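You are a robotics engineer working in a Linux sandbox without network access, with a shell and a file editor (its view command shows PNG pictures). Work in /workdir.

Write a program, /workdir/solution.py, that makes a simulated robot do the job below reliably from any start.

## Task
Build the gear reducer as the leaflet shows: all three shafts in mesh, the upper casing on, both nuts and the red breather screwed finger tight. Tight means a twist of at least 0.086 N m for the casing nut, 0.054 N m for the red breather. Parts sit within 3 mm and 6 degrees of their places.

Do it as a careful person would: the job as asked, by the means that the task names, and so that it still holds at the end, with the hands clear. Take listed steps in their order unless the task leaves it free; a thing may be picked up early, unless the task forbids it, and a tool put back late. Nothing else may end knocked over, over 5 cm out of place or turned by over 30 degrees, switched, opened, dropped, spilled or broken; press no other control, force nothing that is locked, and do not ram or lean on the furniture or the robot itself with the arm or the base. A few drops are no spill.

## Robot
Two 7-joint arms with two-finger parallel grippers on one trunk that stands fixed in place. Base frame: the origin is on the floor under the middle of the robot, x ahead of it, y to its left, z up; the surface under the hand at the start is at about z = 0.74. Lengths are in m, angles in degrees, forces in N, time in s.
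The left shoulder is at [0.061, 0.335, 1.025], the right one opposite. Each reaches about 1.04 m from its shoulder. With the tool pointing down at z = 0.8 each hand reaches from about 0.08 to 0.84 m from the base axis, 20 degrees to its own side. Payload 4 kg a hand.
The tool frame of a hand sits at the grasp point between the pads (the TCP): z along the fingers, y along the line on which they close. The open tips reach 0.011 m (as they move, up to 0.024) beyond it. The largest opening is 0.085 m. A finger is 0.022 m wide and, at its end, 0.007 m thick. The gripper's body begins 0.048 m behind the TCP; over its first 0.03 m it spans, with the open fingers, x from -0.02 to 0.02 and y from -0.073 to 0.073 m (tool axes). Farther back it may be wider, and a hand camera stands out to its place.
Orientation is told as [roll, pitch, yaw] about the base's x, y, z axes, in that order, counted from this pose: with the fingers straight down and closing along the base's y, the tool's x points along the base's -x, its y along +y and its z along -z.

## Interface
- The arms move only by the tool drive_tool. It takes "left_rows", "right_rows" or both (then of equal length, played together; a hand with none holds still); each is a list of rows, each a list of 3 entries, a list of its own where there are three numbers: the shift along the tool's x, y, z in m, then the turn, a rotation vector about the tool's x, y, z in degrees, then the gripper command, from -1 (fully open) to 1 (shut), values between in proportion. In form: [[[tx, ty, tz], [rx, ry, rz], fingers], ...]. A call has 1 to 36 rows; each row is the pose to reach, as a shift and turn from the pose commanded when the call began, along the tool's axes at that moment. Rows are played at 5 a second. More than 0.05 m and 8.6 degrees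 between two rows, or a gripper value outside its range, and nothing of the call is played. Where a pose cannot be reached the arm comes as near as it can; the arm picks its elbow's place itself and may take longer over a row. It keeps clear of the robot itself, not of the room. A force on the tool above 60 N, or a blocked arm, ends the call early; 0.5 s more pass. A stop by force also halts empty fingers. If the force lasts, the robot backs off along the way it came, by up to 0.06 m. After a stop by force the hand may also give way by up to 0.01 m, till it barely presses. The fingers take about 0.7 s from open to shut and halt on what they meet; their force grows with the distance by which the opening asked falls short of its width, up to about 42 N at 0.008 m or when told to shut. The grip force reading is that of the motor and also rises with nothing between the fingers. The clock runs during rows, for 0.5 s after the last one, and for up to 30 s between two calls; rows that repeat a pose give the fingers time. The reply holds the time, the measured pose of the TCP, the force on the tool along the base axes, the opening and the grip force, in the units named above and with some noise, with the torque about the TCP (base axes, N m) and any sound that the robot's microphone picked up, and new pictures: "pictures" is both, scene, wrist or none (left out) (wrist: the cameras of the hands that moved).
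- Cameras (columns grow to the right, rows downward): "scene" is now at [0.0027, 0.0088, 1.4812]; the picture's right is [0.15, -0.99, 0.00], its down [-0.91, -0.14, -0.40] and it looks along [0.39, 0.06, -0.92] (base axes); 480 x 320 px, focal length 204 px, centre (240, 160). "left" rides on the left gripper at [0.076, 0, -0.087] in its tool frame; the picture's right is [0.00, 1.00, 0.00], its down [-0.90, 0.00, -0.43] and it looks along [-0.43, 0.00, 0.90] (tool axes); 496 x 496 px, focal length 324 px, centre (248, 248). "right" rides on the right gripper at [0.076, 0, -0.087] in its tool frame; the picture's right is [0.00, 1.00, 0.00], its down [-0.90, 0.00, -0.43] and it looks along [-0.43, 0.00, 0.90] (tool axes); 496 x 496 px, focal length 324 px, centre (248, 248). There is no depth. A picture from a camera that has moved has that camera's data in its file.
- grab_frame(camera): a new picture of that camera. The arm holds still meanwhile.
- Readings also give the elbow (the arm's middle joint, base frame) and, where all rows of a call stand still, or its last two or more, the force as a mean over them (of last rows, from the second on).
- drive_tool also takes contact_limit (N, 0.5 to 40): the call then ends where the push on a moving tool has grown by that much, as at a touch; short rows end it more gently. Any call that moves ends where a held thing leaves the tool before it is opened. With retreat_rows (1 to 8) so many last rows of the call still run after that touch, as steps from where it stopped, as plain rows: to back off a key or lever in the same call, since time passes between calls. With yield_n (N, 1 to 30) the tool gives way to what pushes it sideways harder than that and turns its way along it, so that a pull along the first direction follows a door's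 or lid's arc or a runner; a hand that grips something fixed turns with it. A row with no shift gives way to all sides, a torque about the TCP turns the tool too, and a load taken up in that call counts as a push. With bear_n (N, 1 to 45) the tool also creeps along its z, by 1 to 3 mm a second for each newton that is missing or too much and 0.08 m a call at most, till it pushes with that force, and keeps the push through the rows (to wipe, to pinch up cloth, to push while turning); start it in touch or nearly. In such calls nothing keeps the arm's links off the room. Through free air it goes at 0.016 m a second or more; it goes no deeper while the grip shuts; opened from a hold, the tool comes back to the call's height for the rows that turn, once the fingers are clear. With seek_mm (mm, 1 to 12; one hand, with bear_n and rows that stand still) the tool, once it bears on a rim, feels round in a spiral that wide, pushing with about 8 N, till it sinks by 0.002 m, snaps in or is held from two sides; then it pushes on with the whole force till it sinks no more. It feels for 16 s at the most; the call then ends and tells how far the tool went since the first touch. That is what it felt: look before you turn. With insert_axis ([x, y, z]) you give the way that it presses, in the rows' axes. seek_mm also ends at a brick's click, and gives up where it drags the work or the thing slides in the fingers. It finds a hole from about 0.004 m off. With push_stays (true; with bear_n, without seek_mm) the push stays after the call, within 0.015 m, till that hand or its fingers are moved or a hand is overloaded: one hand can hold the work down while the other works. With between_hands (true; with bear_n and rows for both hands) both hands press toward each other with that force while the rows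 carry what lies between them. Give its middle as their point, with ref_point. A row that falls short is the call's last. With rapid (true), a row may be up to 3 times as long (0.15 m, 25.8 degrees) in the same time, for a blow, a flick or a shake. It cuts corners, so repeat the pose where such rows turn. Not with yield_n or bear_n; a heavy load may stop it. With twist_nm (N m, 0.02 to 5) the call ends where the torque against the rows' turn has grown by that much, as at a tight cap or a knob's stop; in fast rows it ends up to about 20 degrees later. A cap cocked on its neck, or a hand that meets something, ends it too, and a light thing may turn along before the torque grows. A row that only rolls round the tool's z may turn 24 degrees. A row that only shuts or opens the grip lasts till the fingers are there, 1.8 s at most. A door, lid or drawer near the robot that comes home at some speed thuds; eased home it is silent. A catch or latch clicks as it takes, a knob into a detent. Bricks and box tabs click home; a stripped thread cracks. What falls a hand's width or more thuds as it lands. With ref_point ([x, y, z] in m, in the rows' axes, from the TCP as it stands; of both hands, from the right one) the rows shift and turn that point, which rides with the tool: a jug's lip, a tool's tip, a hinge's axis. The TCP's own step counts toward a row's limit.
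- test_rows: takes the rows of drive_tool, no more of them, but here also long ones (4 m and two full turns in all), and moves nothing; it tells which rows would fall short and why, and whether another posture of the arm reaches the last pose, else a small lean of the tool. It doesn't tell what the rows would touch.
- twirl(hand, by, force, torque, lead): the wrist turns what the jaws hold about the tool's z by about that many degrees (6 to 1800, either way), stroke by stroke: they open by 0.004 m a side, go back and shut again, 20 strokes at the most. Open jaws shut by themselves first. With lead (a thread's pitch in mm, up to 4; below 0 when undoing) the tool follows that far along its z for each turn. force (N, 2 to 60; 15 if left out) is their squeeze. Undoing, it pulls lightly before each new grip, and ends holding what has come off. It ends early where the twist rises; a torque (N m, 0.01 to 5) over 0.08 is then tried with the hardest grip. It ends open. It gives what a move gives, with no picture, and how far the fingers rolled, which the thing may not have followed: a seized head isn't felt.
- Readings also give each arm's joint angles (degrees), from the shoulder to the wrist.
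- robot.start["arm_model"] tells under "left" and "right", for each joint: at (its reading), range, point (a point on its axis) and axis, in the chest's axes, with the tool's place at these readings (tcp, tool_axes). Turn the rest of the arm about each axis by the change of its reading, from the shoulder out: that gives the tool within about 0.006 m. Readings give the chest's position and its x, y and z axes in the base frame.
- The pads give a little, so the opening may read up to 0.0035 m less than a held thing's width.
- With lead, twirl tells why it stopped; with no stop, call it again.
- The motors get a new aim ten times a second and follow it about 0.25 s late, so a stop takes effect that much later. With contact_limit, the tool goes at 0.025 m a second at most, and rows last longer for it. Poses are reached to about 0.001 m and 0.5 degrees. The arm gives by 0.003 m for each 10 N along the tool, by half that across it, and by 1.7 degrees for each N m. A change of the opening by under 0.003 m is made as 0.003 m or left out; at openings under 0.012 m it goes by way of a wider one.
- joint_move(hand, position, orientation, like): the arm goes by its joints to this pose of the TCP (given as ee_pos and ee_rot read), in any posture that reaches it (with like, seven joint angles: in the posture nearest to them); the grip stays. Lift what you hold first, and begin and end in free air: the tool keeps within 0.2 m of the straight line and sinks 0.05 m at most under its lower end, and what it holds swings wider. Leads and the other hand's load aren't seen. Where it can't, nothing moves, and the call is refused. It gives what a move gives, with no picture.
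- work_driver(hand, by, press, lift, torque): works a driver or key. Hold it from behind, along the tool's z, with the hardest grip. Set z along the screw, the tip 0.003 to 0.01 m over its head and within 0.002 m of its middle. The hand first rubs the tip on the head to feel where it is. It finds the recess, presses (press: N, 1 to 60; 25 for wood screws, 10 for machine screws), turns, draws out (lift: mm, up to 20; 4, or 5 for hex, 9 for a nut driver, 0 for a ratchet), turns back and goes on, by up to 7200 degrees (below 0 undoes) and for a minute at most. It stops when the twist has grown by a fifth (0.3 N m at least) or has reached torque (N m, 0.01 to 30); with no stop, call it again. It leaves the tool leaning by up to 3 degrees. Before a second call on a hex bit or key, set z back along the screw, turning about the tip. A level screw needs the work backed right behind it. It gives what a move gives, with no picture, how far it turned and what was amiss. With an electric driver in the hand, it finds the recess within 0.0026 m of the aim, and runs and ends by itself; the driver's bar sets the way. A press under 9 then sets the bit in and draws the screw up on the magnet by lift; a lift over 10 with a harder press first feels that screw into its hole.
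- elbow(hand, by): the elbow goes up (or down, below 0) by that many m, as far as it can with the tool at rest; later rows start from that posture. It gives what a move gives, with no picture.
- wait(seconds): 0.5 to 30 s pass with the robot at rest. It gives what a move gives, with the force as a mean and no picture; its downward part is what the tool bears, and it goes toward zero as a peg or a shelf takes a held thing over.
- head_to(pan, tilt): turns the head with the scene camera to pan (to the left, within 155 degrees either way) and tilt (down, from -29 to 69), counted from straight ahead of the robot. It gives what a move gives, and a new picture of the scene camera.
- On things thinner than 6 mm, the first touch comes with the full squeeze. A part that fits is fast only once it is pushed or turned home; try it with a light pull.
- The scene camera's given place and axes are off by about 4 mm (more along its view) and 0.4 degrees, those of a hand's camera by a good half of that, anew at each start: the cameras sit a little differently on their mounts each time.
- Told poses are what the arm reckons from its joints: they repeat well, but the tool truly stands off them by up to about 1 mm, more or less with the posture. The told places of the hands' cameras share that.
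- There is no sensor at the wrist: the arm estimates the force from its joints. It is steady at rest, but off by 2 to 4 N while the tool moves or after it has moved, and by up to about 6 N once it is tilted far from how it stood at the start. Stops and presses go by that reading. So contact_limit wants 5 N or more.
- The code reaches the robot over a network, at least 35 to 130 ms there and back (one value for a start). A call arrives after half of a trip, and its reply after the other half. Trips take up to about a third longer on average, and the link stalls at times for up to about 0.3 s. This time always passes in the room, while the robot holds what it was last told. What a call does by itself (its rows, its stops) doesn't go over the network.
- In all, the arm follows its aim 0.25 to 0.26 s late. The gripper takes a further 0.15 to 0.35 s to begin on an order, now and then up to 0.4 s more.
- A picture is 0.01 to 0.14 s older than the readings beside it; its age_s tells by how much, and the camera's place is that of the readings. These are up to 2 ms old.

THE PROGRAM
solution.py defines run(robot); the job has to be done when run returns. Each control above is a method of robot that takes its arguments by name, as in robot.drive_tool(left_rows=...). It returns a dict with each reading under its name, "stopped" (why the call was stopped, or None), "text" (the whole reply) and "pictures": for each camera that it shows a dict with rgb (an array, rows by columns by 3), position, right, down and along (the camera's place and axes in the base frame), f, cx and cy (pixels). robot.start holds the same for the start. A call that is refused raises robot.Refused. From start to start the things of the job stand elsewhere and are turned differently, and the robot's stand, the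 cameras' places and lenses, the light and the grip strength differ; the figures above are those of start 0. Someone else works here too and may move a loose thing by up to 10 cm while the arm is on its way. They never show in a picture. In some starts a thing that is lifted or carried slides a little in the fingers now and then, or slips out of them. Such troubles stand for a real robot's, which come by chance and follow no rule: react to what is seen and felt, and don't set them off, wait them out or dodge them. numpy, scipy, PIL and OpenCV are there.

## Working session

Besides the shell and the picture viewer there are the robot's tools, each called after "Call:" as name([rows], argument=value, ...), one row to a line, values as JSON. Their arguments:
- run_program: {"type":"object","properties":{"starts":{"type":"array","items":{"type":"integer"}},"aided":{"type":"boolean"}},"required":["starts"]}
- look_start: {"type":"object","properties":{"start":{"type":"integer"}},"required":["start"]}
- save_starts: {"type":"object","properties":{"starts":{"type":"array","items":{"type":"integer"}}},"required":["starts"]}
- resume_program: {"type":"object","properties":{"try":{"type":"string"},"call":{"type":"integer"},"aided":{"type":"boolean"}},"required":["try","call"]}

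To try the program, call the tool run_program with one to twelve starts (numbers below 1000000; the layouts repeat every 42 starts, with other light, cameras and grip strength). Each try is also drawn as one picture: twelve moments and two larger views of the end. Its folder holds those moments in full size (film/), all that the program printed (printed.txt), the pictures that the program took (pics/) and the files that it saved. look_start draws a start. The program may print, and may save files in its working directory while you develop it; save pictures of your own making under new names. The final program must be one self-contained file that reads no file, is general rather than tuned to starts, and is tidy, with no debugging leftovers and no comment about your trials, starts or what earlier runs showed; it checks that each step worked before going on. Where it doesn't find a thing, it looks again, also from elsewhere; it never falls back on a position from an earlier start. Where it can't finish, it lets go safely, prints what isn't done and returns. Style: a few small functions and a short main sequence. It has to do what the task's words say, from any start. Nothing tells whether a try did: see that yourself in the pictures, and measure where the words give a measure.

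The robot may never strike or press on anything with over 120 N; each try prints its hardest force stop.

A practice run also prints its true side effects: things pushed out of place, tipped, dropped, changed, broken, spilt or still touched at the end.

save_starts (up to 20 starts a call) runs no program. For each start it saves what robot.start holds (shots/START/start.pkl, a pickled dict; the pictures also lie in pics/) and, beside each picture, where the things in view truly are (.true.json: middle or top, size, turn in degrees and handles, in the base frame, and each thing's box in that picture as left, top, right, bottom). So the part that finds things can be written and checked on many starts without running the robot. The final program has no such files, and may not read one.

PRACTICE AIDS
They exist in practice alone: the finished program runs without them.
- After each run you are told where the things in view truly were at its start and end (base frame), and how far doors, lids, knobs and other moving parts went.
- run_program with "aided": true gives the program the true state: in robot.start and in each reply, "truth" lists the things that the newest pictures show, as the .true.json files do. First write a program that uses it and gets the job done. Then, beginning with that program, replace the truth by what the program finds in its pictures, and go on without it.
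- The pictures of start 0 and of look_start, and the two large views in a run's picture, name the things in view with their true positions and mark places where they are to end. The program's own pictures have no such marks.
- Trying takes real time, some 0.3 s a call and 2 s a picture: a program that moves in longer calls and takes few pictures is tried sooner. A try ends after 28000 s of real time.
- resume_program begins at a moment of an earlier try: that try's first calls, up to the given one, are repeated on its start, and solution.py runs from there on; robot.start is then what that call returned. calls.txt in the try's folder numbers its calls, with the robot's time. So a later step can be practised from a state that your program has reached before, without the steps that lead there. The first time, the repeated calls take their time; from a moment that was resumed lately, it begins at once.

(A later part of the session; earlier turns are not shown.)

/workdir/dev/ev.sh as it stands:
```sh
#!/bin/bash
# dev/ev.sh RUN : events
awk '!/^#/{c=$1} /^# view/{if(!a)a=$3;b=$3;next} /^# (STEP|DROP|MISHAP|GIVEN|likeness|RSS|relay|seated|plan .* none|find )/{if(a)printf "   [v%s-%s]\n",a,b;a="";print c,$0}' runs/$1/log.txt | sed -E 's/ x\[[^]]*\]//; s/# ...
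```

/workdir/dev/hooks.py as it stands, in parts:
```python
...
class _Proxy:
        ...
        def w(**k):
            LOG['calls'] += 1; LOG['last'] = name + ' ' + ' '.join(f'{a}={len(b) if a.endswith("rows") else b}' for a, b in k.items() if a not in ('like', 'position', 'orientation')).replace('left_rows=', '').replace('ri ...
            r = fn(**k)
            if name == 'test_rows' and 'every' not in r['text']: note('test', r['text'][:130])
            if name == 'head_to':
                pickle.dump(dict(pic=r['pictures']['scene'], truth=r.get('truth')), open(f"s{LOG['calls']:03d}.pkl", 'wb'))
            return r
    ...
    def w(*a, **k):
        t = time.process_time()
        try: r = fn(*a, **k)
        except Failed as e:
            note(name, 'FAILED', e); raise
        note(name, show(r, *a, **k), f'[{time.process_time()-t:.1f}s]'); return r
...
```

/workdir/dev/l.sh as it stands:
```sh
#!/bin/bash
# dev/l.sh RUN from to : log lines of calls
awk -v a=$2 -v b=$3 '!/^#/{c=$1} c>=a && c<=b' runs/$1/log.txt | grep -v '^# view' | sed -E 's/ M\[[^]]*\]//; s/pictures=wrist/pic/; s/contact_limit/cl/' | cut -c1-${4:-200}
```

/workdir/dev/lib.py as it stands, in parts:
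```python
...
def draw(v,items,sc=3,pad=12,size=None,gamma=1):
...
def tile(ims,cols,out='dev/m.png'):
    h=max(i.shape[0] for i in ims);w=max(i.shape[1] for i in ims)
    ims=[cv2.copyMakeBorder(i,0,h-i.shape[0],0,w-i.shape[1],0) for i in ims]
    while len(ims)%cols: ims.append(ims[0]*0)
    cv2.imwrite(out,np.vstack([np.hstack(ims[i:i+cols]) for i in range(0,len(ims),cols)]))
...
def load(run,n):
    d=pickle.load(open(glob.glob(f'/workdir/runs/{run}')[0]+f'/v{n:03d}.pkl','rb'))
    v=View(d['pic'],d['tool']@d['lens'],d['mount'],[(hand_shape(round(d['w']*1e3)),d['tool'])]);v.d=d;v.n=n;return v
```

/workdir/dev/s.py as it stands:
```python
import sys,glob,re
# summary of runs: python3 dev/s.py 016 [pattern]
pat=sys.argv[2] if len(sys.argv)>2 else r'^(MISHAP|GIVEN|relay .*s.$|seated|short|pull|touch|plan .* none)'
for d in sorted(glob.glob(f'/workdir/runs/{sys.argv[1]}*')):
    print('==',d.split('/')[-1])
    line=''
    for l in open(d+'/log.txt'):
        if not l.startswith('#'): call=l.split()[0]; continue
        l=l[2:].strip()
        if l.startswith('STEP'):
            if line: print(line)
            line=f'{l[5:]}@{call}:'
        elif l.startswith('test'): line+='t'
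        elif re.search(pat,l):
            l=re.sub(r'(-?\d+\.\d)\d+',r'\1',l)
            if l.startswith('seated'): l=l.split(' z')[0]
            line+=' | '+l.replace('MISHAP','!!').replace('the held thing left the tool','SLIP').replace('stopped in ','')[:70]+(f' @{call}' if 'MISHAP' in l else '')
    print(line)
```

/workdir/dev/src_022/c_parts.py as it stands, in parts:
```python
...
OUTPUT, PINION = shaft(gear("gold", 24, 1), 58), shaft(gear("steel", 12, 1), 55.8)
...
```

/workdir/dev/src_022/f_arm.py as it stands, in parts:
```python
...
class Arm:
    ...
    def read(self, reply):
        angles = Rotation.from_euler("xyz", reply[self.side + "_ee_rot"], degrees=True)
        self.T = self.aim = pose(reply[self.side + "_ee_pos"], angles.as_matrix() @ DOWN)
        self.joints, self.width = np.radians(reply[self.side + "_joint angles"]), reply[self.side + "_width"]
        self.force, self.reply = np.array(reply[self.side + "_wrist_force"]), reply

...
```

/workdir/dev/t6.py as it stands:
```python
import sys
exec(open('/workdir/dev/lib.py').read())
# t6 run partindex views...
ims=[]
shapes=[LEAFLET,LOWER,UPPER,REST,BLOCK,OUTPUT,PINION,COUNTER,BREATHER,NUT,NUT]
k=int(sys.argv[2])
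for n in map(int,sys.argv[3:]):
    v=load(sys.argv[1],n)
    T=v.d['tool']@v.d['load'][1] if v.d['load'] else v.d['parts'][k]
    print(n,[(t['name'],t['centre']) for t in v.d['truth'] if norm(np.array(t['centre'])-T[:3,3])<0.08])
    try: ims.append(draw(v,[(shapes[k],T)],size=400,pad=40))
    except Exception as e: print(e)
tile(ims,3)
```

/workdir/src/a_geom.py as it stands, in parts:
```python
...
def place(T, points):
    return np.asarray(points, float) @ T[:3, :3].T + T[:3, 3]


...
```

Call:
run_program(starts=[43,48,53,54,55,56], aided=true)

```text
start 43: the program ran to its end; ended at 1444 s after 755 calls; force stops 0; side effects: none; picture: runs/026_start43/film.png
truly, at the start (base frame, m): output shaft middle [0.737, 0.12, 0.762], turned -88.0 degrees; countershaft middle [0.746, -0.076, 0.772], turned 89.0 degrees; pinion shaft middle [0.554, 0.232, 0.782], turned -93.0 degrees; upper casing middle [0.681, -0.349, 0.764], turned -109.0 degrees; casing nut middle [0.698, -0.16, 0.745], turned 109.0 degrees; casing nut middle [0.49, -0.089, 0.745], turned -19.0 degrees; red breather middle [0.445, -0.233, 0.75], turned 71.0 degrees; shaft rest middle [0.563, 0.153, 0.758], turned -93.0 degrees; plug block middle [0.545, -0.43, 0.746], turned -90.0 degrees
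truly, at the end (base frame, m): upper casing middle [0.58, -0.108, 0.818], turned -90.0 degrees; red breather middle [0.445, -0.233, 0.75], turned 71.0 degrees; plug block middle [0.545, -0.43, 0.746], turned -90.0 degrees
the casing nut is not where it was
the fingers missed the casing nut
the fingers missed the casing nut
the fingers missed the casing nut
the fingers missed the casing nut
the fingers missed the casing nut
the fingers missed the casing nut
Not done: casing nut, red breather

start 48: the program ran to its end; ended at 1445 s after 871 calls; force stops 0; side effects: gr input on the floor; picture: runs/026_start48/film.png
truly, at the start (base frame, m): output shaft middle [0.667, 0.137, 0.762], turned 30.0 degrees; countershaft middle [0.425, 0.14, 0.772], turned 154.0 degrees; pinion shaft middle [0.608, 0.463, 0.782], turned -56.0 degrees; upper casing middle [0.747, -0.238, 0.764], turned -131.0 degrees; casing nut middle [0.431, -0.248, 0.745], turned 65.0 degrees; casing nut middle [0.705, -0.083, 0.745], turned -139.0 degrees; red breather middle [0.638, -0.082, 0.75], turned -160.0 degrees; plug block middle [0.545, -0.23, 0.746], turned -90.0 degrees; shaft rest middle [0.663, 0.406, 0.758], turned -56.0 degrees
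truly, at the end (base frame, m): output shaft middle [0.595, 0.055, 0.794], turned -90.0 degrees; countershaft middle [0.581, 0.1, 0.794], turned -90.0 degrees; upper casing middle [0.747, -0.238, 0.764], turned -131.0 degrees; shaft rest middle [0.664, 0.406, 0.758], turned -56.0 degrees
the left arm: stopped in row 7 (left hand): the held thing left the tool
the pinion shaft was not found
the pinion shaft was not found
the pinion shaft was not found
the pinion shaft was not found
the pinion shaft was not found
the pinion shaft was not found
Not done: pinion shaft, upper casing, casing nut, casing nut, red breather

start 53: the program ran to its end; ended at 1457 s after 530 calls; force stops 0; side effects: none; picture: runs/026_start53/film.png
truly, at the start (base frame, m): output shaft middle [0.401, -0.083, 0.762], turned 153.0 degrees; countershaft middle [0.672, 0.334, 0.772], turned 101.0 degrees; pinion shaft middle [0.528, 0.393, 0.782], turned -80.0 degrees; upper casing middle [0.715, -0.273, 0.764], turned -80.0 degrees; casing nut middle [0.699, -0.009, 0.745], turned 45.0 degrees; casing nut middle [0.381, -0.386, 0.745], turned 25.0 degrees; red breather middle [0.495, -0.204, 0.75], turned 150.0 degrees; shaft rest middle [0.555, 0.319, 0.758], turned -80.0 degrees; plug block middle [0.495, -0.33, 0.746], turned -90.0 degrees
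truly, at the end (base frame, m): output shaft middle [0.546, -0.045, 0.794], turned -90.0 degrees; pinion shaft middle [0.517, 0.045, 0.794], turned -90.0 degrees; upper casing middle [0.531, -0.008, 0.818], turned -90.0 degrees; casing nut middle [0.53, -0.108, 0.821], turned -74.0 degrees; red breather middle [0.531, -0.022, 0.848], turned -161.0 degrees; plug block middle [0.495, -0.331, 0.746], turned -90.0 degrees; shaft rest middle [0.555, 0.319, 0.758], turned -80.0 degrees
the left arm: stopped in row 13 (left hand): the held thing left the tool
The gear reducer is built.

start 54: the program ran to its end; ended at 2791 s after 1372 calls; force stops 0; side effects: none; picture: runs/026_start54/film.png
truly, at the start (base frame, m): output shaft middle [0.745, -0.1, 0.762], turned -130.0 degrees; countershaft middle [0.513, 0.006, 0.772], turned 83.0 degrees; pinion shaft middle [0.581, 0.275, 0.782], turned -127.0 degrees; upper casing middle [0.717, -0.418, 0.764], turned -40.0 degrees; casing nut middle [0.515, -0.434, 0.745], turned 160.0 degrees; casing nut middle [0.69, -0.214, 0.745], turned -123.0 degrees; red breather middle [0.476, -0.131, 0.75], turned 71.0 degrees; shaft rest middle [0.545, 0.204, 0.758], turned -127.0 degrees; plug block middle [0.545, -0.38, 0.746], turned -90.0 degrees
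truly, at the end (base frame, m): upper casing middle [0.58, -0.058, 0.818], turned -90.0 degrees; plug block middle [0.545, -0.38, 0.746], turned -90.0 degrees
the right arm: stopped in row 15 (right hand): the held thing left the tool
the left arm: stopped in row 19 (left hand): the held thing left the tool
the pinion shaft has shifted in the fingers
the right arm: stopped in row 4 (right hand): the held thing left the tool
the pinion shaft would not go down into its place
the pinion shaft would not go down into its place
the fingers missed the casing nut
the right arm: stopped in row 14 (right hand): the held thing left the tool
the right arm: stopped in row 6 (right hand): the held thing left the tool
the right arm: stopped in row 18 (right hand): the held thing left the tool
the right arm: stopped in row 19 (right hand): the held thing left the tool
The gear reducer is built.

start 55: the program ran to its end; ended at 1497 s after 568 calls; force stops 0; side effects: none; picture: runs/026_start55/film.png
truly, at the start (base frame, m): output shaft middle [0.383, 0.222, 0.762], turned 61.0 degrees; countershaft middle [0.613, 0.181, 0.772], turned 4.0 degrees; pinion shaft middle [0.578, 0.415, 0.782], turned -85.0 degrees; upper casing middle [0.67, -0.243, 0.764], turned -56.0 degrees; casing nut middle [0.682, 0.049, 0.745], turned 53.0 degrees; casing nut middle [0.345, -0.253, 0.745], turned 122.0 degrees; red breather middle [0.413, -0.088, 0.75], turned 16.0 degrees; shaft rest middle [0.598, 0.338, 0.758], turned -85.0 degrees; plug block middle [0.495, -0.28, 0.746], turned -90.0 degrees
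truly, at the end (base frame, m): upper casing middle [0.53, 0.042, 0.818], turned -90.0 degrees; plug block middle [0.495, -0.28, 0.746], turned -90.0 degrees; shaft rest middle [0.598, 0.338, 0.758], turned -85.0 degrees
the upper casing would not go down into its place
the red breather is not where it was
The gear reducer is built.

start 56: the program ran to its end; ended at 1473 s after 590 calls; force stops 0; side effects: none; picture: runs/026_start56/film.png
truly, at the start (base frame, m): output shaft middle [0.281, 0.233, 0.762], turned -108.0 degrees; countershaft middle [0.572, 0.012, 0.772], turned -1.0 degrees; pinion shaft middle [0.493, 0.396, 0.782], turned -108.0 degrees; upper casing middle [0.55, -0.194, 0.764], turned 15.0 degrees; casing nut middle [0.287, 0.079, 0.745], turned -34.0 degrees; casing nut middle [0.248, -0.115, 0.745], turned 24.0 degrees; red breather middle [0.245, -0.261, 0.75], turned -66.0 degrees; shaft rest middle [0.482, 0.318, 0.758], turned -108.0 degrees; plug block middle [0.395, -0.28, 0.746], turned -90.0 degrees
truly, at the end (base frame, m): output shaft middle [0.445, 0.005, 0.794], turned -90.0 degrees; pinion shaft middle [0.416, 0.095, 0.794], turned -90.0 degrees; upper casing middle [0.43, 0.042, 0.818], turned -90.0 degrees; casing nut middle [0.43, 0.142, 0.821], turned 111.0 degrees; red breather middle [0.43, 0.028, 0.848], turned -176.0 degrees; shaft rest middle [0.482, 0.318, 0.758], turned -108.0 degrees; plug block middle [0.395, -0.28, 0.746], turned -90.0 degrees
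the left arm: stopped in row 4 (left hand): the held thing left the tool
the right arm: stopped in row 7 (right hand): the held thing left the tool
The gear reducer is built.
```

```bash
cd /workdir && python3 dev/s.py 026 | sed -E 's/ \| seated \[[^]]*\]//g' | cut -c1-230
```

```text
== 026_start43
1 lower casing@0:
2 output shaft@96: | plan output shaft none | relay output shaft [6.5s] | short 1.1
3 countershaft@147: | short 0.4
4 pinion shaft@177: | short -0.2
5 upper casing@209: | short 0.2
6 casing nut@242: | touch -0.5 | pull 6.0
7 casing nut@289: | !! the casing nut is not where it was @299
8 casing nut@299: | plan casing nut none | !! the fingers missed the casing nut @371
9 casing nut@371: | plan casing nut none | !! the fingers missed the casing nut @448
10 casing nut@448: | plan casing nut none | !! the fingers missed the casing nut @522
11 casing nut@522: | plan casing nut none | !! the fingers missed the casing nut @595
12 casing nut@595: | plan casing nut none | !! the fingers missed the casing nut @674
13 casing nut@674: | plan casing nut none | !! the fingers missed the casing nut @749
== 026_start48
1 lower casing@0:
2 output shaft@96: | short 0.4
3 countershaft@124: | short 0.3
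4 pinion shaft@153: | !! the left arm: row 7 (left hand): SLIP @170
5 pinion shaft@170: | !! the pinion shaft was not found @286
6 pinion shaft@286: | !! the pinion shaft was not found @401
7 pinion shaft@401: | !! the pinion shaft was not found @522
8 pinion shaft@522: | !! the pinion shaft was not found @638
9 pinion shaft@638: | !! the pinion shaft was not found @752
10 pinion shaft@752: | !! the pinion shaft was not found @868
== 026_start53
1 lower casing@0:
2 output shaft@95: | short 0.5
3 countershaft@126: | short 0.2
4 pinion shaft@157: | short 2.2 | short 2.4 | short 2.0 | short 1.9
5 upper casing@201: | short 0.1
6 casing nut@233: | plan casing nut none | relay casing nut [7.5s] | !! the left arm: row 13 (left hand): SLIP @272
7 casing nut@272: | touch -1.0 | pull 6.0
8 casing nut@380: | touch -1.3 | pull 6.0
9 red breather@430: | plan red breather none | relay red breather [7.2s] | short 0.3 | touch 0.2 | pull 2.6
== 026_start54
1 lower casing@0:
2 output shaft@96: | short 0.2
3 countershaft@127: | plan countershaft none | relay countershaft [9.0s] | !! the right arm: row 15 (right hand): SLIP @168
4 countershaft@168:
5 pinion shaft@234: | !! the left arm: row 19 (left hand): SLIP @252
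6 pinion shaft@252: | plan pinion shaft none | relay pinion shaft [5.2s] | !! the pinion shaft has shifted in the fingers @349
7 pinion shaft@349: | !! the right arm: row 4 (right hand): SLIP @425
8 pinion shaft@425: | short 3.8 | short 3.7 | short 3.1 | short 3.8 | !! the pinion shaft would not go down into its place @531
9 pinion shaft@531: | short 3.8 | short 4.5 | short 4.0 | short 4.1 | !! the pinion shaft would not go down into its place @641
10 pinion shaft@641: | short 0.3
11 upper casing@738: | short 0.1
12 casing nut@767: | !! the fingers missed the casing nut @781
13 casing nut@781: | touch -0.7 | pull 6.0
14 casing nut@892: | !! the right arm: row 14 (right hand): SLIP @911
15 casing nut@911: | !! the right arm: row 6 (right hand): SLIP @990
16 casing nut@990: | touch -0.5 | pull 6.0
17 red breather@1096: | plan red breather none | relay red breather [6.1s] | !! the right arm: row 18 (right hand): SLIP @1142
18 red breather@1142: | !! the right arm: row 19 (right hand): SLIP @1228
19 red breather@1228: | short 0.9 | touch 0.5 | pull 6.0
== 026_start55
1 lower casing@0:
2 output shaft@96: | short 0.1
3 countershaft@127: | short -0.1
4 pinion shaft@156: | short -0.1
5 upper casing@187: | short 2.0 | short 2.2 | short 2.5 | short 2.1 | !! the upper casing would not go down into its place @225
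6 upper casing@225: | short 1.7
7 casing nut@317: | touch -1.7 | pull 6.0
8 casing nut@365: | touch -1.5 | pull 6.0
9 red breather@414: | !! the red breather is not where it was @432
10 red breather@432: | short 0.3 | touch -2.0 | pull 6.0
== 026_start56
1 lower casing@0:
2 output shaft@96: | short -0.2
3 countershaft@124: | !! the left arm: row 4 (left hand): SLIP @139
4 countershaft@139: | short 0.1
5 pinion shaft@231: | short 0.0
6 upper casing@263: | !! the right arm: row 7 (right hand): SLIP @282
7 upper casing@282: | short -0.1
8 casing nut@373: | touch -1.6 | pull 6.0
9 casing nut@421: | touch -1.4 | pull 5.9
10 red breather@469:tttttttttttttttttttt | plan red breather none | relay red breather [8.4s] | short 3.0 | touch -0.3 | pull 6.0
```

```bash
cd /workdir && dev/ev.sh 026_start43 | sed -n '/STEP 7/,/STEP 10/p'; dev/l.sh 026_start43 289 299 170; dev/l.sh 026_start43 362 371 170
```

```text
289 STEP 7 casing nut
   [v70-72]
299 MISHAP the casing nut is not where it was
299 STEP 8 casing nut
   [v73-90]
358 likeness casing nut [0.54, 0.0]
358 find casing nut [660.6, -92.5, 746.2] z[0.121, 0.071, 0.99] [12.5s]
   [v91-92]
364 plan casing nut none
   [v93-93]
371 relay FAILED the fingers missed the casing nut
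371 MISHAP the fingers missed the casing nut
371 STEP 9 casing nut
   [v94-113]
439 plan casing nut none
   [v114-114]
448 relay FAILED the fingers missed the casing nut
448 MISHAP the fingers missed the casing nut
448 STEP 10 casing nut
289 700.6 r D 1 pic p[580.0 -205.6 915.2] r[0.2 5.0 -90.0] F[-1.5 -2.1 1.0] w84.8 g0.1 q[-4.0 39.0 -26.0 80.0 12.0 63.0 68.0]   
# settle casing nut v[68, 69] [579.8, -208.3, 821.1] z[0.0, 0.0, 1.0] x[-0.928, -0.372, 0.0] moved [0.0, -0.4, 0.1] s[0.72, 0.61]
# true_up UPPER v[68, 69] [580.4, -108.1, 794.0] z[-0.0, -0.0, 1.0] x[-0.006, -1.0, -0.0] moved [0.2, -0.1, 0.2] [0.0, -0.0, -0.1] s[0.58, 0.58]
# seated [0.3, -0.0, 0.1] z[-0.0, 0.0, 1.0] x[0.378, -0.926, 0.0]
# DONE 6 call 289 cpu 6
# STEP 7 casing nut
291 702.9 r D 7 p[697.7 -209.1 847.2] r[-0.1 34.9 -89.9] F[-2.8 -1.8 0.5] w84.8 g0.1 q[-20.0 64.0 -38.0 57.0 -1.0 65.0 91.0]   
292 703.7 r D 1 pic p[697.7 -209.0 847.4] r[-0.1 34.9 -89.8] F[-2.8 -1.8 0.3] w84.8 g0.0 q[-20.0 64.0 -38.0 57.0 -1.0 65.0 91.0]   
294 705.8 r D 7 p[698.4 -158.2 839.6] r[0.0 5.0 -90.1] F[-2.0 -0.8 -0.7] w84.8 g0.1 q[5.0 60.0 -21.0 50.0 14.0 71.0 70.0]   
295 706.5 r D 1 pic p[698.4 -158.3 839.5] r[0.0 5.1 -90.1] F[-1.9 -0.7 -0.8] w84.8 g0.1 q[5.0 60.0 -21.0 50.0 14.0 71.0 70.0]   
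# settle casing nut v[70, 71] [697.9, -160.2, 744.8] z[0.0, -0.0, 1.0] x[0.962, 0.273, -0.0] moved [-0.3, 0.4, 0.0] s[0.61, 0.61]
# plan casing nut right grip [697.9, -160.2, 766.7] z[0.0, 0.0, -1.0] x[-0.696, -0.718, 0.0] to [581.0, -8.1, 851.9] z[0.0, 0.0, -1.0] x[0.505, 0.863, 0.0]
297 712.0 r D 21 p[697.9 -159.1 830.2] r[-0.6 -1.5 115.3] F[-1.7 -0.5 -0.2] w84.8 g0.0 q[19.0 59.0 13.0 50.0 -13.0 72.0 -73.0]   
298 714.8 r D 11 p[697.9 -160.2 811.1] r[0.0 0.0 45.9] F[-2.2 -2.0 0.7] w84.8 g0.0 q[25.0 62.0 27.0 51.0 -25.0 72.0 -137.0]   
299 715.6 r D 1 pic p[697.9 -160.4 811.2] r[0.0 0.0 45.9] F[-2.1 -2.0 0.9] w84.8 g0.0 q[25.0 62.0 27.0 51.0 -25.0 72.0 -137.0]   
# reach_for NUT v[72] [697.8, -160.4, 744.7] z[-0.0, 0.0, 1.0] x[0.962, 0.275, 0.0] moved [-0.0, -0.2, -0.1] [-0.0, -0.0, 0.1] s[0.01]
# MISHAP the casing nut is not where it was
# ENDED 7 call 299 cpu 1
# STEP 8 casing nut
363 815.6 r D 8 p[675.9 -77.5 858.3] r[-7.3 2.2 -90.6] F[-1.1 -2.2 1.3] w84.8 g0.1 q[17.0 67.0 -16.0 29.0 10.0 91.0 65.0]   
364 816.4 r D 1 pic p[675.8 -77.5 858.2] r[-7.3 2.2 -90.6] F[-1.2 -2.1 1.3] w84.8 g0.0 q[17.0 67.0 -16.0 29.0 10.0 91.0 65.0]   
# settle casing nut v[91, 92] [661.2, -94.0, 747.4] z[0.088, 0.343, 0.935] x[-0.628, 0.748, -0.215] moved [0.1, 0.4, -0.0] s[0.49, 0.66]
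# plan casing nut none
# plan casing nut right grip [664.0, -91.1, 773.4] z[0.0, 0.0, -1.0] x[0.7, 0.714, 0.0] to [456.2, -10.4, 770.3] z[-0.327, 0.136, -0.935] x[-0.555, 0.773, 0.307]
366 830.5 r D 10 p[664.0 -91.5 818.8] r[-0.1 -0.3 -134.4] F[-3.8 -0.9 0.3] w84.8 g0.1 q[19.0 59.0 -7.0 53.0 6.0 69.0 21.0]   
367 831.2 r D 1 pic p[664.0 -91.5 818.7] r[-0.1 -0.3 -134.4] F[-3.8 -0.9 0.4] w84.8 g0.1 q[19.0 59.0 -7.0 53.0 6.0 69.0 21.0]   
# reach_for NUT v[93] [661.2, -93.7, 747.3] z[0.087, 0.336, 0.938] x[-0.654, 0.729, -0.2] moved [0.1, 0.3, -0.2] [0.6, 0.6, 1.8] s[0.42]
368 833.5 r D 3 p[664.0 -91.5 818.8] r[-0.1 -0.3 -134.4] F[-3.8 -0.9 0.4] w28.1 g0.1 q[19.0 59.0 -7.0 53.0 6.0 69.0 21.0]   
369 834.5 r D 2 p[664.3 -90.9 792.5] r[-1.0 0.0 -132.4] F[-3.1 -2.3 0.6] w28.1 g0.1 q[18.0 61.0 -7.0 54.0 6.0 66.0 23.0]   
370 836.5 r D 7 cl=10 p[664.2 -90.7 772.7] r[-1.0 0.0 -132.5] F[-2.7 -1.2 0.3] w28.1 g0.1 q[18.0 62.0 -7.0 54.0 6.0 64.0 23.0]   
371 838.1 r D 3 p[664.0 -90.6 773.8] r[-0.9 0.0 -132.5] F[-1.9 -1.2 1.6] w0.0 g31.5 q[18.0 62.0 -7.0 55.0 6.0 64.0 23.0]   
# relay FAILED the fingers missed the casing nut
# MISHAP the fingers missed the casing nut
# ENDED 8 call 371 cpu 27
# STEP 9 casing nut
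```

```bash
cd /workdir && python3 dev/t6.py 026_start43 10 91 92 93 112 113 114; awk '$1>=372 && $1<=760' runs/026_start43/log.txt >/dev/null; grep -E "^# (settle casing|plan casing nut [lr]|reach_for NUT|still casing)" runs/026_start43/log.txt | tail -22 | cut -c1-170
```

```text
91 [('casing nut', [0.661, -0.092, 0.745])]
92 [('casing nut', [0.661, -0.092, 0.745])]
93 [('casing nut', [0.661, -0.092, 0.745])]
112 [('casing nut', [0.662, -0.093, 0.745])]
113 [('casing nut', [0.662, -0.093, 0.745])]
114 [('casing nut', [0.662, -0.093, 0.745])]
# plan casing nut right grip [664.0, -91.1, 773.4] z[0.0, 0.0, -1.0] x[0.7, 0.714, 0.0] to [456.2, -10.4, 770.3] z[-0.327, 0.136, -0.935] x[-0.555, 0.773, 0.307]
# reach_for NUT v[93] [661.2, -93.7, 747.3] z[0.087, 0.336, 0.938] x[-0.654, 0.729, -0.2] moved [0.1, 0.3, -0.2] [0.6, 0.6, 1.8] s[0.42]
# still casing nut 0.6
# settle casing nut v[112, 113] [661.9, -94.4, 747.3] z[0.087, 0.327, 0.941] x[-0.961, -0.222, 0.166] moved [0.1, 0.2, -0.0] s[0.49, 0.65]
# plan casing nut right grip [664.7, -91.6, 773.2] z[0.0, 0.0, -1.0] x[-0.706, -0.708, 0.0] to [455.8, -11.0, 770.4] z[-0.295, 0.166, -0.941] x[0.464, -0.836, -0.293]
# reach_for NUT v[114] [661.4, -93.4, 747.5] z[0.1, 0.317, 0.943] x[-0.964, -0.206, 0.171] moved [-0.5, 1.0, 0.2] [0.5, 0.4, -1.1] s[0.47]
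# still casing nut 0.63
# settle casing nut v[133, 134] [662.2, -94.4, 747.3] z[0.089, 0.341, 0.936] x[-0.282, -0.893, 0.352] moved [0.1, 0.3, -0.0] s[0.49, 0.65]
# plan casing nut right grip [665.0, -91.5, 773.3] z[0.0, 0.0, -1.0] x[0.702, 0.712, 0.0] to [456.2, -10.9, 770.3] z[-0.313, 0.161, -0.936] x[-0.491, 0.816, 0.305]
# reach_for NUT v[135] [662.2, -93.8, 747.1] z[0.089, 0.334, 0.938] x[-0.253, -0.903, 0.346] moved [0.1, 0.5, -0.3] [0.5, 0.6, 1.6] s[0.42]
# still casing nut 0.58
# settle casing nut v[154, 155] [664.1, -95.4, 747.4] z[0.106, 0.346, 0.932] x[-0.223, -0.905, 0.361] moved [0.2, 0.4, -0.0] s[0.46, 0.7]
# plan casing nut right grip [666.2, -92.1, 773.4] z[0.0, 0.0, -1.0] x[0.53, 0.848, 0.0] to [455.4, -12.3, 770.4] z[-0.304, 0.197, -0.932] x[-0.615, 0.707, 0.35]
# reach_for NUT v[156] [663.7, -95.1, 747.4] z[0.109, 0.345, 0.932] x[-0.22, -0.906, 0.361] moved [-0.3, 0.3, -0.1] [0.1, 0.2, 0.1] s[0.49]
# still casing nut 0.58
# settle casing nut v[175, 176] [664.5, -95.6, 747.5] z[0.109, 0.344, 0.933] x[-0.19, -0.914, 0.359] moved [0.1, 0.5, -0.0] s[0.46, 0.7]
# plan casing nut right grip [666.6, -92.2, 773.4] z[0.0, 0.0, -1.0] x[-0.539, -0.842, 0.0] to [446.7, -5.2, 770.4] z[0.15, -0.328, -0.933] x[-0.138, 0.927, -0.349]
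# reach_for NUT v[177] [664.1, -95.0, 747.7] z[0.119, 0.337, 0.934] x[-0.199, -0.913, 0.355] moved [-0.4, 0.6, 0.1] [0.3, 0.3, -0.7] s[0.47]
# still casing nut 0.67
# settle casing nut v[196, 197] [665.3, -96.0, 747.4] z[0.097, 0.329, 0.939] x[0.937, 0.287, -0.197] moved [0.1, 0.2, -0.0] s[0.5, 0.66]
# plan casing nut right grip [667.4, -92.6, 773.3] z[0.0, 0.0, -1.0] x[-0.521, -0.854, 0.0] to [454.9, -12.2, 770.5] z[-0.281, 0.197, -0.939] x[0.594, -0.733, -0.331]
# reach_for NUT v[198] [665.0, -95.3, 747.6] z[0.1, 0.325, 0.94] x[0.938, 0.284, -0.198] moved [-0.3, 0.6, 0.2] [0.2, 0.1, -0.2] s[0.46]
```

View /workdir/dev/m.png

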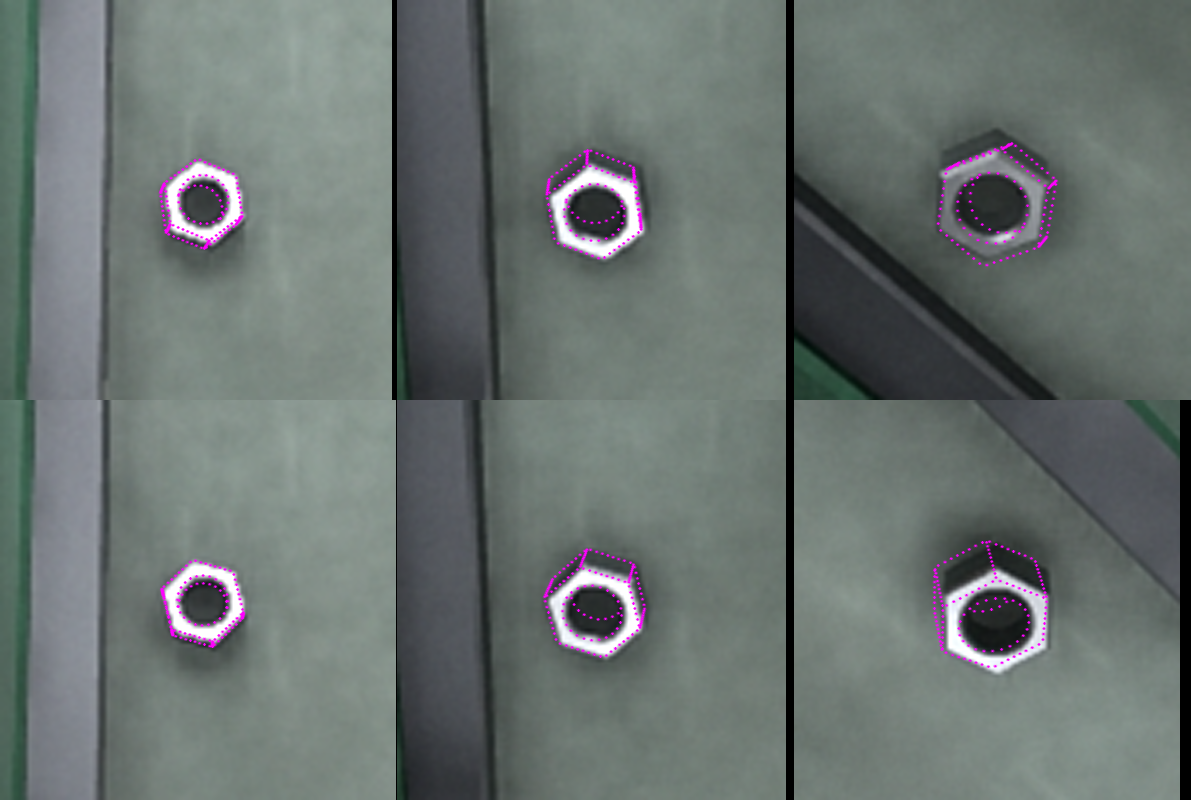

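```bash
cd /workdir && dev/l.sh 026_start48 160 176 230 | sed -E 's/ q\[[^]]*\]//'; grep -h "heard\|sound" runs/026_start48/log.txt | head -3 | cut -c1-300; ls runs/026_start48/film | head -20
```

```text
161 288.9 l D 8 p[620.0 471.8 851.4] r[0.3 0.1 124.0] F[-1.0 -0.9 -0.2] w85.2 g0.0   
162 289.6 l D 1 pic p[620.0 471.8 851.4] r[0.3 0.1 124.0] F[-1.0 -1.1 -0.3] w85.2 g0.1   
# reach_for PINION v[47] [619.4, 471.6, 781.3] z[0.828, 0.561, -0.001] x[-0.276, 0.406, -0.871] moved [-0.0, 0.1, 0.2] [0.4, -0.2, 0.2] s[0.52]
163 291.4 l D 3 p[620.0 471.8 851.4] r[0.3 0.1 124.0] F[-1.0 -0.9 -0.4] w67.2 g0.0   
164 292.4 l D 2 p[619.4 471.7 827.4] r[-0.1 -0.3 124.5] F[-1.6 -1.7 -0.6] w67.2 g0.0   
165 294.4 l D 7 cl=10 p[619.6 471.6 807.2] r[0.0 -0.3 124.5] F[-1.9 -0.7 0.1] w67.2 g0.0   
166 296.0 l D 3 p[619.5 471.6 807.3] r[0.0 -0.3 124.1] F[-1.4 -0.6 -0.7] w56.0 g44.4   
167 297.4 l D 4 p[619.5 471.6 821.5] r[0.0 -0.3 124.1] F[0.3 -3.0 -4.1] w56.0 g43.8   
168 298.2 l D 1 pic p[619.5 471.6 821.2] r[0.0 -0.3 124.1] F[0.3 -3.0 -4.2] w56.0 g43.8   
# check_load PINION v[48] [619.3, 472.1, 795.4] z[0.829, 0.559, 0.003] x[-0.274, 0.411, -0.87] moved [-0.1, 0.4, 0.1] [0.3, -0.1, -0.2] s[0.53]
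170 305.3 l D 29 p[608.3 374.5 836.2] r[0.1 0.0 114.1] F[-1.7 -2.3 -1.0] w2.8 g1.7 STOP stopped in row 7 (left hand): the held thing left the tool; the commanded pose is now the measured one  
# carry FAILED the left arm: stopped in row 7 (left hand): the held thing left the tool
# MISHAP the left arm: stopped in row 7 (left hand): the held thing left the tool
# ENDED 4 call 170 cpu 6
# STEP 5 pinion shaft
171 306.4 l wait seconds=0.5 p[608.2 374.9 836.0] r[0.2 0.0 114.2] F[-1.2 -0.7 0.2] w0.0 g35.9   
172 308.0 l D 3 p[608.2 374.9 836.1] r[0.2 0.0 114.2] F[-1.4 -0.7 0.0] w10.8 g0.1   heard: thud thud thud
173 309.6 l D 5 p[608.2 375.0 881.0] r[0.1 0.0 114.2] F[-2.7 -0.8 -0.8] w10.8 g0.1   
174 313.0 l D 14 p[350.5 620.1 979.9] r[0.1 0.1 89.8] F[-0.5 -1.9 -2.3] w10.8 g0.0   
175 314.1 r wait seconds=0.5 p[349.9 -619.3 980.9] r[-0.2 0.0 -90.0] F[-0.3 0.0 -0.5] w85.2 g0.0   
172 308.0 l D 3 p[608.2 374.9 836.1] r[0.2 0.0 114.2] F[-1.4 -0.7 0.0] M[0.16 -0.14 -0.11] w10.8 g0.1 q[-5.0 44.0 -1.0 81.0 0.0 55.0 70.0]   heard: thud thud thud
00_0s.png
01_39s.png
02_81s.png
03_143s.png
04_242s.png
05_337s.png
06_490s.png
07_682s.png
08_885s.png
09_1092s.png
10_1292s.png
11_1445s.png
```

```bash
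cd /workdir && cat > dev/slips.py <<'E'
import glob,re,sys
# where did slips happen and where was the part found
for f in sorted(glob.glob('/workdir/runs/0[12]*/log.txt')):
    run=f.split('/')[-2]
    if int(run[:3])<int(sys.argv[1]): continue
    L=open(f).read().split('\n'); step=''
    for i,l in enumerate(L):
        if l.startswith('# STEP'): step=' '.join(l.split()[3:])
        if 'STOP' in l and 'left the tool' in l:
            p=re.search(r' p\[([^]]*)\]',l).group(1); w=re.search(r' w([\d.]+)',l).group(1)
            found=next((m for m in L[i:] if m.startswith('# find '+step) or m.startswith('# settle '+step)),'')
            q=re.search(r'\] \[([^]]*)\] z\[([^]]*)\]|[a-z] \[([^]]*)\] z\[([^]]*)\]',found)
            if q:
                g=[x for x in q.groups() if x]; a=[float(x) for x in p.split()]; b=[float(x) for x in g[0].split(',')]
                print(run,step,'tcp',[round(x) for x in a],'found',[round(x) for x in b],'d',round(((a[0]-b[0])**2+(a[1]-b[1])**2)**.5),'zz',g[1].split(',')[2])
            else: print(run,step,'tcp',p,'NOT FOUND')
E
python3 dev/slips.py 12
```

```text
016_start1 seat_shaft ['countershaft', -8, -90] tcp 578.6 -100.5 881.1 NOT FOUND
016_start3 seat_shaft ['pinion shaft', -53, -90] tcp 429.0 29.0 888.1 NOT FOUND
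016_start3 screw_nut ['casing nut', -100] tcp 369.2 -231.9 882.9 NOT FOUND
017_start19 output shaft tcp [460, 85, 810] found [626, 401, 774] d 357 zz  0.112
017_start8 red breather tcp [521, -424, 785] found [552, -391, 749] d 45 zz  0.044
017_start8 red breather tcp [455, -24, 867] found [442, 5, 749] d 32 zz  0.108
018_start46 countershaft tcp [510, 15, 835] found [538, 11, 767] d 28 zz  0.557
018_start46 countershaft tcp [514, 34, 830] found [504, 35, 770] d 10 zz  0.287
018_start46 red breather tcp [358, -365, 806] found [320, -391, 750] d 45 zz  0.073
020_start19 red breather tcp [386, 2, 787] found [397, 4, 750] d 11 zz  0.085
020_start19 red breather tcp [430, -84, 784] found [442, -56, 751] d 30 zz  0.073
020_start3 output shaft tcp [539, 34, 811] found [559, 25, 769] d 22 zz  0.416
020_start3 casing nut tcp [409, -316, 781] found [382, -326, 749] d 29 zz  -0.235
020_start46 countershaft tcp [472, -15, 870] found [727, 66, 766] d 267 zz  0.548
020_start46 countershaft tcp [430, -53, 859] found [431, -50, 794] d 4 zz  0.011
020_start46 pinion shaft tcp [416, 237, 836] found [410, 259, 788] d 23 zz  0.165
020_start6 output shaft tcp [669, 134, 806] found [670, 153, 768] d 19 zz  0.419
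020_start6 output shaft tcp [668, 135, 821] found [670, 153, 768] d 18 zz  0.419
020_start6 casing nut tcp [459, 155, 780] found [445, 102, 745] d 54 zz  0.999
020_start6 red breather tcp [560, -98, 787] found [550, -128, 750] d 32 zz  0.078
023_start3 output shaft tcp [531, 21, 813] found [578, 143, 769] d 130 zz  0.415
023_start3 countershaft tcp [363, 46, 854] found [330, 8, 769] d 51 zz  1.0
023_start3 red breather tcp [546, -144, 787] found [550, -92, 749] d 52 zz  0.024
023_start48 casing nut tcp [458, 173, 781] found [454, 115, 745] d 58 zz  0.998
023_start48 casing nut tcp [545, 227, 860] found [534, 237, 745] d 14 zz  0.998
023_start50 red breather tcp [520, -313, 807] found [558, -344, 749] d 49 zz  0.08
024_start48 red breather tcp [500, -3, 823] found [504, 44, 749] d 47 zz  0.091
026_start48 pinion shaft tcp 608.3 374.5 836.2 NOT FOUND
026_start53 casing nut tcp [434, 68, 799] found [438, 96, 745] d 29 zz  1.0
026_start54 countershaft tcp [579, -50, 865] found [580, -50, 794] d 1 zz  0.009
026_start54 pinion shaft tcp [580, 11, 883] found [540, -9, 796] d 45 zz  0.847
026_start54 pinion shaft tcp [480, -284, 796] found [374, -329, 757] d 115 zz  0.159
026_start54 pinion shaft tcp [377, -332, 796] found [373, -344, 757] d 13 zz  0.156
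026_start54 casing nut tcp [494, -253, 780] found [503, -289, 746] d 37 zz  0.999
026_start54 casing nut tcp [496, -232, 790] found [501, -269, 745] d 37 zz  1.0
026_start54 red breather tcp [544, -367, 805] found [524, -459, 750] d 94 zz  0.042
026_start54 red breather tcp [544, -398, 801] found [546, -380, 752] d 17 zz  1.0
026_start56 countershaft tcp [572, 13, 816] found [569, 6, 766] d 8 zz  0.558
026_start56 upper casing tcp [524, -146, 848] found [534, -162, 741] d 19 zz  1.0
```

```bash
cd /workdir && dev/l.sh 026_start54 490 535 175 | sed -E 's/ q\[[^]]*\]//; s/ x\[[^]]*\]//' | head -70
```

```text
490 855.1 r D 1 pic p[372.5 -388.6 840.2] r[0.1 34.8 -89.8] F[1.5 0.1 1.1] w85.3 g0.1   
492 857.3 r D 7 p[373.0 -341.5 851.2] r[-0.2 4.9 -90.3] F[2.1 -0.4 0.1] w85.3 g0.1   
493 858.0 r D 1 pic p[372.8 -341.2 850.4] r[-0.2 4.9 -90.3] F[2.1 -0.5 0.1] w85.3 g0.1   
# settle pinion shaft v[135, 136] [372.7, -343.6, 756.5] z[-0.83, 0.537, 0.151] moved [0.0, -0.0, -0.0] s[0.52, 0.51]
# plan pinion shaft right grip [375.9, -345.7, 782.0] z[-0.127, 0.082, -0.988] to [580.0, -5.5, 819.5] z[0.0, 0.0, -1.0] x[-0.0, 1.0, -0.0]
495 865.8 r D 22 p[379.5 -347.0 832.2] r[3.2 -6.4 109.9] F[0.2 -0.3 1.3] w85.3 g0.0   
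496 868.1 r D 9 p[381.4 -348.9 825.7] r[9.0 -0.1 57.0] F[1.5 -0.7 0.6] w85.3 g0.0   
497 869.6 r elbow hand=right by=0.2 p[381.4 -348.9 825.9] r[8.9 -0.1 57.0] F[0.8 0.1 0.2] w85.3 g0.1   
498 870.3 r D 1 pic p[381.4 -348.9 825.8] r[8.9 -0.1 57.0] F[0.8 0.2 0.1] w85.3 g0.0   
# reach_for PINION v[137] [372.7, -343.3, 757.0] z[-0.824, 0.544, 0.158] moved [-0.0, 0.3, 0.1] [0.0, 0.4, -0.5] s[0.47]
499 872.1 r D 3 p[381.4 -348.9 825.8] r[8.9 -0.1 57.0] F[0.9 -0.1 0.1] w67.3 g0.1   
500 873.1 r D 2 p[378.7 -347.9 801.9] r[8.8 0.5 56.6] F[0.8 0.3 1.2] w67.3 g0.1   
501 875.0 r D 7 cl=10 p[375.9 -345.9 782.3] r[9.1 0.1 56.6] F[1.1 -1.0 1.2] w67.3 g0.0   
502 877.1 r D 3 p[376.3 -345.9 782.5] r[9.1 0.1 56.6] F[1.1 -0.6 0.9] w56.5 g29.1   
503 878.5 r D 4 p[376.8 -345.7 796.3] r[9.1 0.1 56.6] F[0.7 -0.6 -4.3] w56.5 g29.8   
504 879.2 r D 1 pic p[376.8 -345.7 796.7] r[9.1 0.1 56.6] F[0.8 -0.2 -4.2] w56.5 g29.8   
# check_load PINION v[138] [373.8, -343.0, 771.1] z[-0.838, 0.526, 0.146] moved [0.6, 0.1, -0.0] [-0.6, -0.4, 1.4] s[0.61]
506 891.2 r D 21 p[436.6 -102.8 806.9] r[-2.2 -1.4 -150.8] F[0.9 -1.0 -1.9] w56.2 g27.9   
507 895.5 r D 19 p[578.9 -5.3 854.3] r[0.0 0.2 -89.9] F[1.2 -1.1 -0.6] w56.2 g28.1   
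# carry  [7.1s]
508 896.3 r D 1 pic p[578.9 -5.2 854.6] r[0.0 0.2 -89.9] F[1.3 -1.0 -0.6] w56.2 g28.3   
# check_load PINION v[139] [578.9, -4.5, 828.6] z[0.999, 0.034, -0.002] moved [0.1, 1.3, -0.1] [-0.3, -0.6, 0.5] s[0.39]
# true_up LOWER v[139] [579.9, -58.2, 794.1] z[0.0, -0.0, 1.0] moved [-0.1, 0.3, 0.0] [-0.0, 0.0, 0.0] s[0.63]
509 897.7 r D 4 p[579.7 -5.0 844.0] r[0.5 -0.1 -91.7] F[0.9 0.7 -1.5] w56.2 g28.3   
510 900.9 r D 11 cl=10 p[579.4 -5.2 823.8] r[0.2 -0.2 -91.0] F[0.1 -0.1 -1.2] w56.2 g27.4 STOP stopped in row 11 (right hand): the force
511 902.0 r D 3 cl=10 p[579.4 -5.4 823.9] r[0.3 0.1 -91.8] F[-1.6 -0.5 7.3] w56.2 g27.9   
# short 3.818384551352527
512 904.0 r D 7 p[580.5 -7.5 849.9] r[0.1 -0.1 -92.8] F[0.4 0.3 -3.1] w56.2 g27.2   
513 905.4 r elbow hand=right by=0.2 p[580.3 -6.6 848.9] r[0.0 -0.1 -92.8] F[0.4 -0.2 -2.3] w55.4 g27.7   
514 906.5 r D 3 p[580.1 -6.9 855.1] r[0.0 -0.1 -91.9] F[0.5 0.6 -2.6] w55.4 g27.3   
515 907.3 r D 1 pic p[580.1 -6.9 855.4] r[0.0 -0.1 -91.9] F[0.3 0.5 -2.6] w55.4 g27.3   
# check_load PINION v[140] [580.1, -5.3, 829.2] z[1.0, -0.013, 0.011] moved [-0.1, 1.0, -0.2] [1.0, -0.8, -0.7] s[0.44]
# true_up LOWER v[140] [580.0, -58.4, 794.2] z[0.0, -0.0, 1.0] moved [0.1, -0.1, 0.1] [0.0, 0.0, -0.0] s[0.63]
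516 908.9 r D 5 p[580.8 -10.3 843.8] r[-0.8 7.2 -90.9] F[-0.4 -1.6 -1.2] w55.4 g27.4   
517 912.0 r D 11 cl=10 p[579.8 -9.8 823.8] r[-0.6 7.4 -91.0] F[0.9 0.7 0.0] w55.4 g26.8 STOP stopped in row 11 (right hand): the force on
518 913.1 r D 3 cl=10 p[580.9 -9.5 823.7] r[-0.7 7.1 -91.0] F[-2.0 0.3 8.3] w55.4 g26.9   
# short 3.7181226719640303
519 915.1 r D 7 p[579.9 -10.8 849.5] r[-1.0 6.5 -91.1] F[0.2 -0.9 -2.7] w55.4 g27.2   
520 916.3 r D 3 p[581.1 -10.8 854.5] r[-1.0 7.0 -91.6] F[0.0 -0.5 -3.3] w55.4 g27.0   
521 917.0 r D 1 pic p[581.0 -10.7 854.3] r[-1.1 7.0 -91.6] F[-0.1 -0.5 -3.3] w55.4 g27.4   
# check_load PINION v[141] [580.4, -5.5, 828.4] z[1.0, -0.01, -0.009] moved [-0.1, 0.4, -0.1] [1.1, 0.2, -0.2] s[0.44]
# true_up LOWER v[141] [579.9, -58.4, 794.2] z[0.0, -0.0, 1.0] moved [-0.0, -0.0, -0.1] [0.0, 0.0, 0.1] s[0.66]
522 918.6 r D 5 p[580.5 -5.1 842.7] r[-0.6 -6.8 -90.9] F[0.2 -0.2 -1.7] w55.4 g27.1   
523 921.6 r D 10 cl=10 p[580.3 -2.8 823.8] r[-0.1 -6.7 -91.1] F[1.7 2.5 -0.3] w55.4 g27.3 STOP stopped in row 10 (right hand): the force
524 922.7 r D 3 cl=10 p[580.5 -2.6 823.7] r[-0.3 -7.0 -90.8] F[-1.2 3.0 7.7] w55.4 g26.5   
# short 3.165704920856882
525 924.7 r D 7 p[580.5 -7.2 850.5] r[-0.7 -7.4 -90.5] F[0.9 -0.3 -3.9] w55.4 g27.3   
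526 925.9 r D 3 p[580.1 -3.8 855.1] r[-0.2 -6.9 -91.1] F[0.6 -1.2 -4.2] w55.4 g26.9   
527 926.6 r D 1 pic p[580.0 -3.9 854.9] r[-0.2 -6.9 -91.1] F[0.5 -1.1 -4.2] w55.4 g27.2   
# check_load PINION v[142] [579.9, -5.2, 828.5] z[1.0, 0.005, 0.005] moved [0.3, -0.1, -0.1] [-0.6, -0.1, 0.4] s[0.39]
# true_up LOWER v[142] [580.1, -58.4, 794.1] z[0.0, -0.0, 1.0] moved [0.1, -0.0, -0.0] [-0.0, 0.0, -0.1] s[0.58]
528 929.0 r D 5 p[580.1 -8.5 842.0] r[-0.9 2.9 -91.4] F[1.1 0.7 -1.2] w55.4 g27.3   
529 931.7 r D 10 cl=10 p[580.7 -10.0 824.3] r[-0.8 2.9 -91.5] F[0.8 -0.9 -0.2] w55.4 g27.0 STOP stopped in row 10 (right hand): the forc
530 933.2 r D 3 cl=10 p[580.5 -9.5 824.2] r[-0.5 2.7 -91.3] F[1.0 -0.7 -0.9] w55.4 g27.6 STOP stopped in row 3 (right hand): the force o
# short 3.808287814468736
531 935.9 r D 7 p[579.8 -8.6 856.3] r[-1.1 3.2 -91.3] F[1.8 -0.1 -3.8] w55.4 g27.1   
# MISHAP the pinion shaft would not go down into its place
# ENDED 8 call 531 cpu 33
# STEP 9 pinion shaft
532 936.9 r wait seconds=0.5 p[579.9 -8.5 856.2] r[-1.1 3.2 -91.3] F[1.7 -0.2 -3.7] w55.4 g27.2   
534 950.6 r D 27 p[362.4 -324.0 810.2] r[4.2 -6.2 109.0] F[2.2 1.6 -1.6] w55.4 g27.1   
535 954.2 r D 15 p[374.7 -344.3 810.3] r[9.1 0.0 56.8] F[-0.3 -1.3 -2.3] w55.4 g26.9   
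# carry  [7.7s]
```

```bash
cd /workdir && cat > /tmp/o.py <<'E'
exec(open('/workdir/dev/lib.py').read())
ims=[]
for n in (138,139,141):
    v=load('026_start54',n); P=v.d['parts']
    print([(t['name'],t['centre'],t.get('turn')) for t in v.d['truth'] if 'shaft' in t['name']])
    T=v.d['tool']@v.d['load'][1]; print(np.round(place(T,(0,0,-0.014))*1e3,1))
    ims.append(draw(v,[(PINION,T)],size=700,pad=60))
tile(ims,2)
E
python3 /tmp/o.py; grep -E "^# (seated|short)" runs/026_start54/log.txt | head -20 | cut -c1-100
```

```text
[('output shaft', [0.594, -0.095, 0.794], None), ('countershaft', [0.581, -0.05, 0.794], None), ('pinion shaft', [0.385, -0.351, 0.769], None)]
[ 384.7 -350.7  769. ]
[('output shaft', [0.594, -0.095, 0.794], None), ('countershaft', [0.581, -0.05, 0.794], None), ('pinion shaft', [0.565, -0.005, 0.825], None), ('shaft rest', [0.545, 0.204, 0.758], None)]
[564.8  -6.1 828.9]
[('output shaft', [0.594, -0.095, 0.794], None), ('countershaft', [0.58, -0.05, 0.794], None), ('pinion shaft', [0.567, -0.006, 0.825], None), ('shaft rest', [0.545, 0.204, 0.758], None)]
[566.5  -5.7 828.6]
# short 0.22346986288057646
# seated [0.0, 0.2, -0.2] z[0.002, 0.004, 1.0] x[0.601, -0.799, 0.002]
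# seated [0.2, -0.1, 0.6] z[-0.001, 0.009, 1.0] x[0.609, -0.793, 0.007]
# seated [0.0, 0.3, -0.3] z[-0.004, -0.005, 1.0] x[-0.134, 0.991, 0.005]
# short 3.818384551352527
# short 3.7181226719640303
# short 3.165704920856882
# short 3.808287814468736
# short 3.8542824801331976
# short 4.561398152947538
# short 4.09255565555211
# short 4.11856950527989
# short 0.39849970016292424
# seated [0.3, 0.1, -0.2] z[0.0, 0.005, 1.0] x[0.678, -0.736, 0.004]
# seated [-0.1, -0.3, -0.8] z[-0.001, -0.003, 1.0] x[-0.21, 0.978, 0.003]
# seated [0.1, 0.1, 0.1] z[-0.003, -0.012, 1.0] x[-0.367, 0.93, 0.01]
# short 0.10522204546414837
# seated [0.3, -0.3, -0.0] z[0.001, -0.004, 1.0] x[1.0, -0.001, -0.001]
# seated [0.0, 0.5, 0.6] z[-0.0, 0.0, 1.0] x[0.463, -0.886, 0.0]
# seated [-0.1, 0.1, -0.2] z[-0.0, -0.0, 1.0] x[-0.961, -0.275, -0.0]
```

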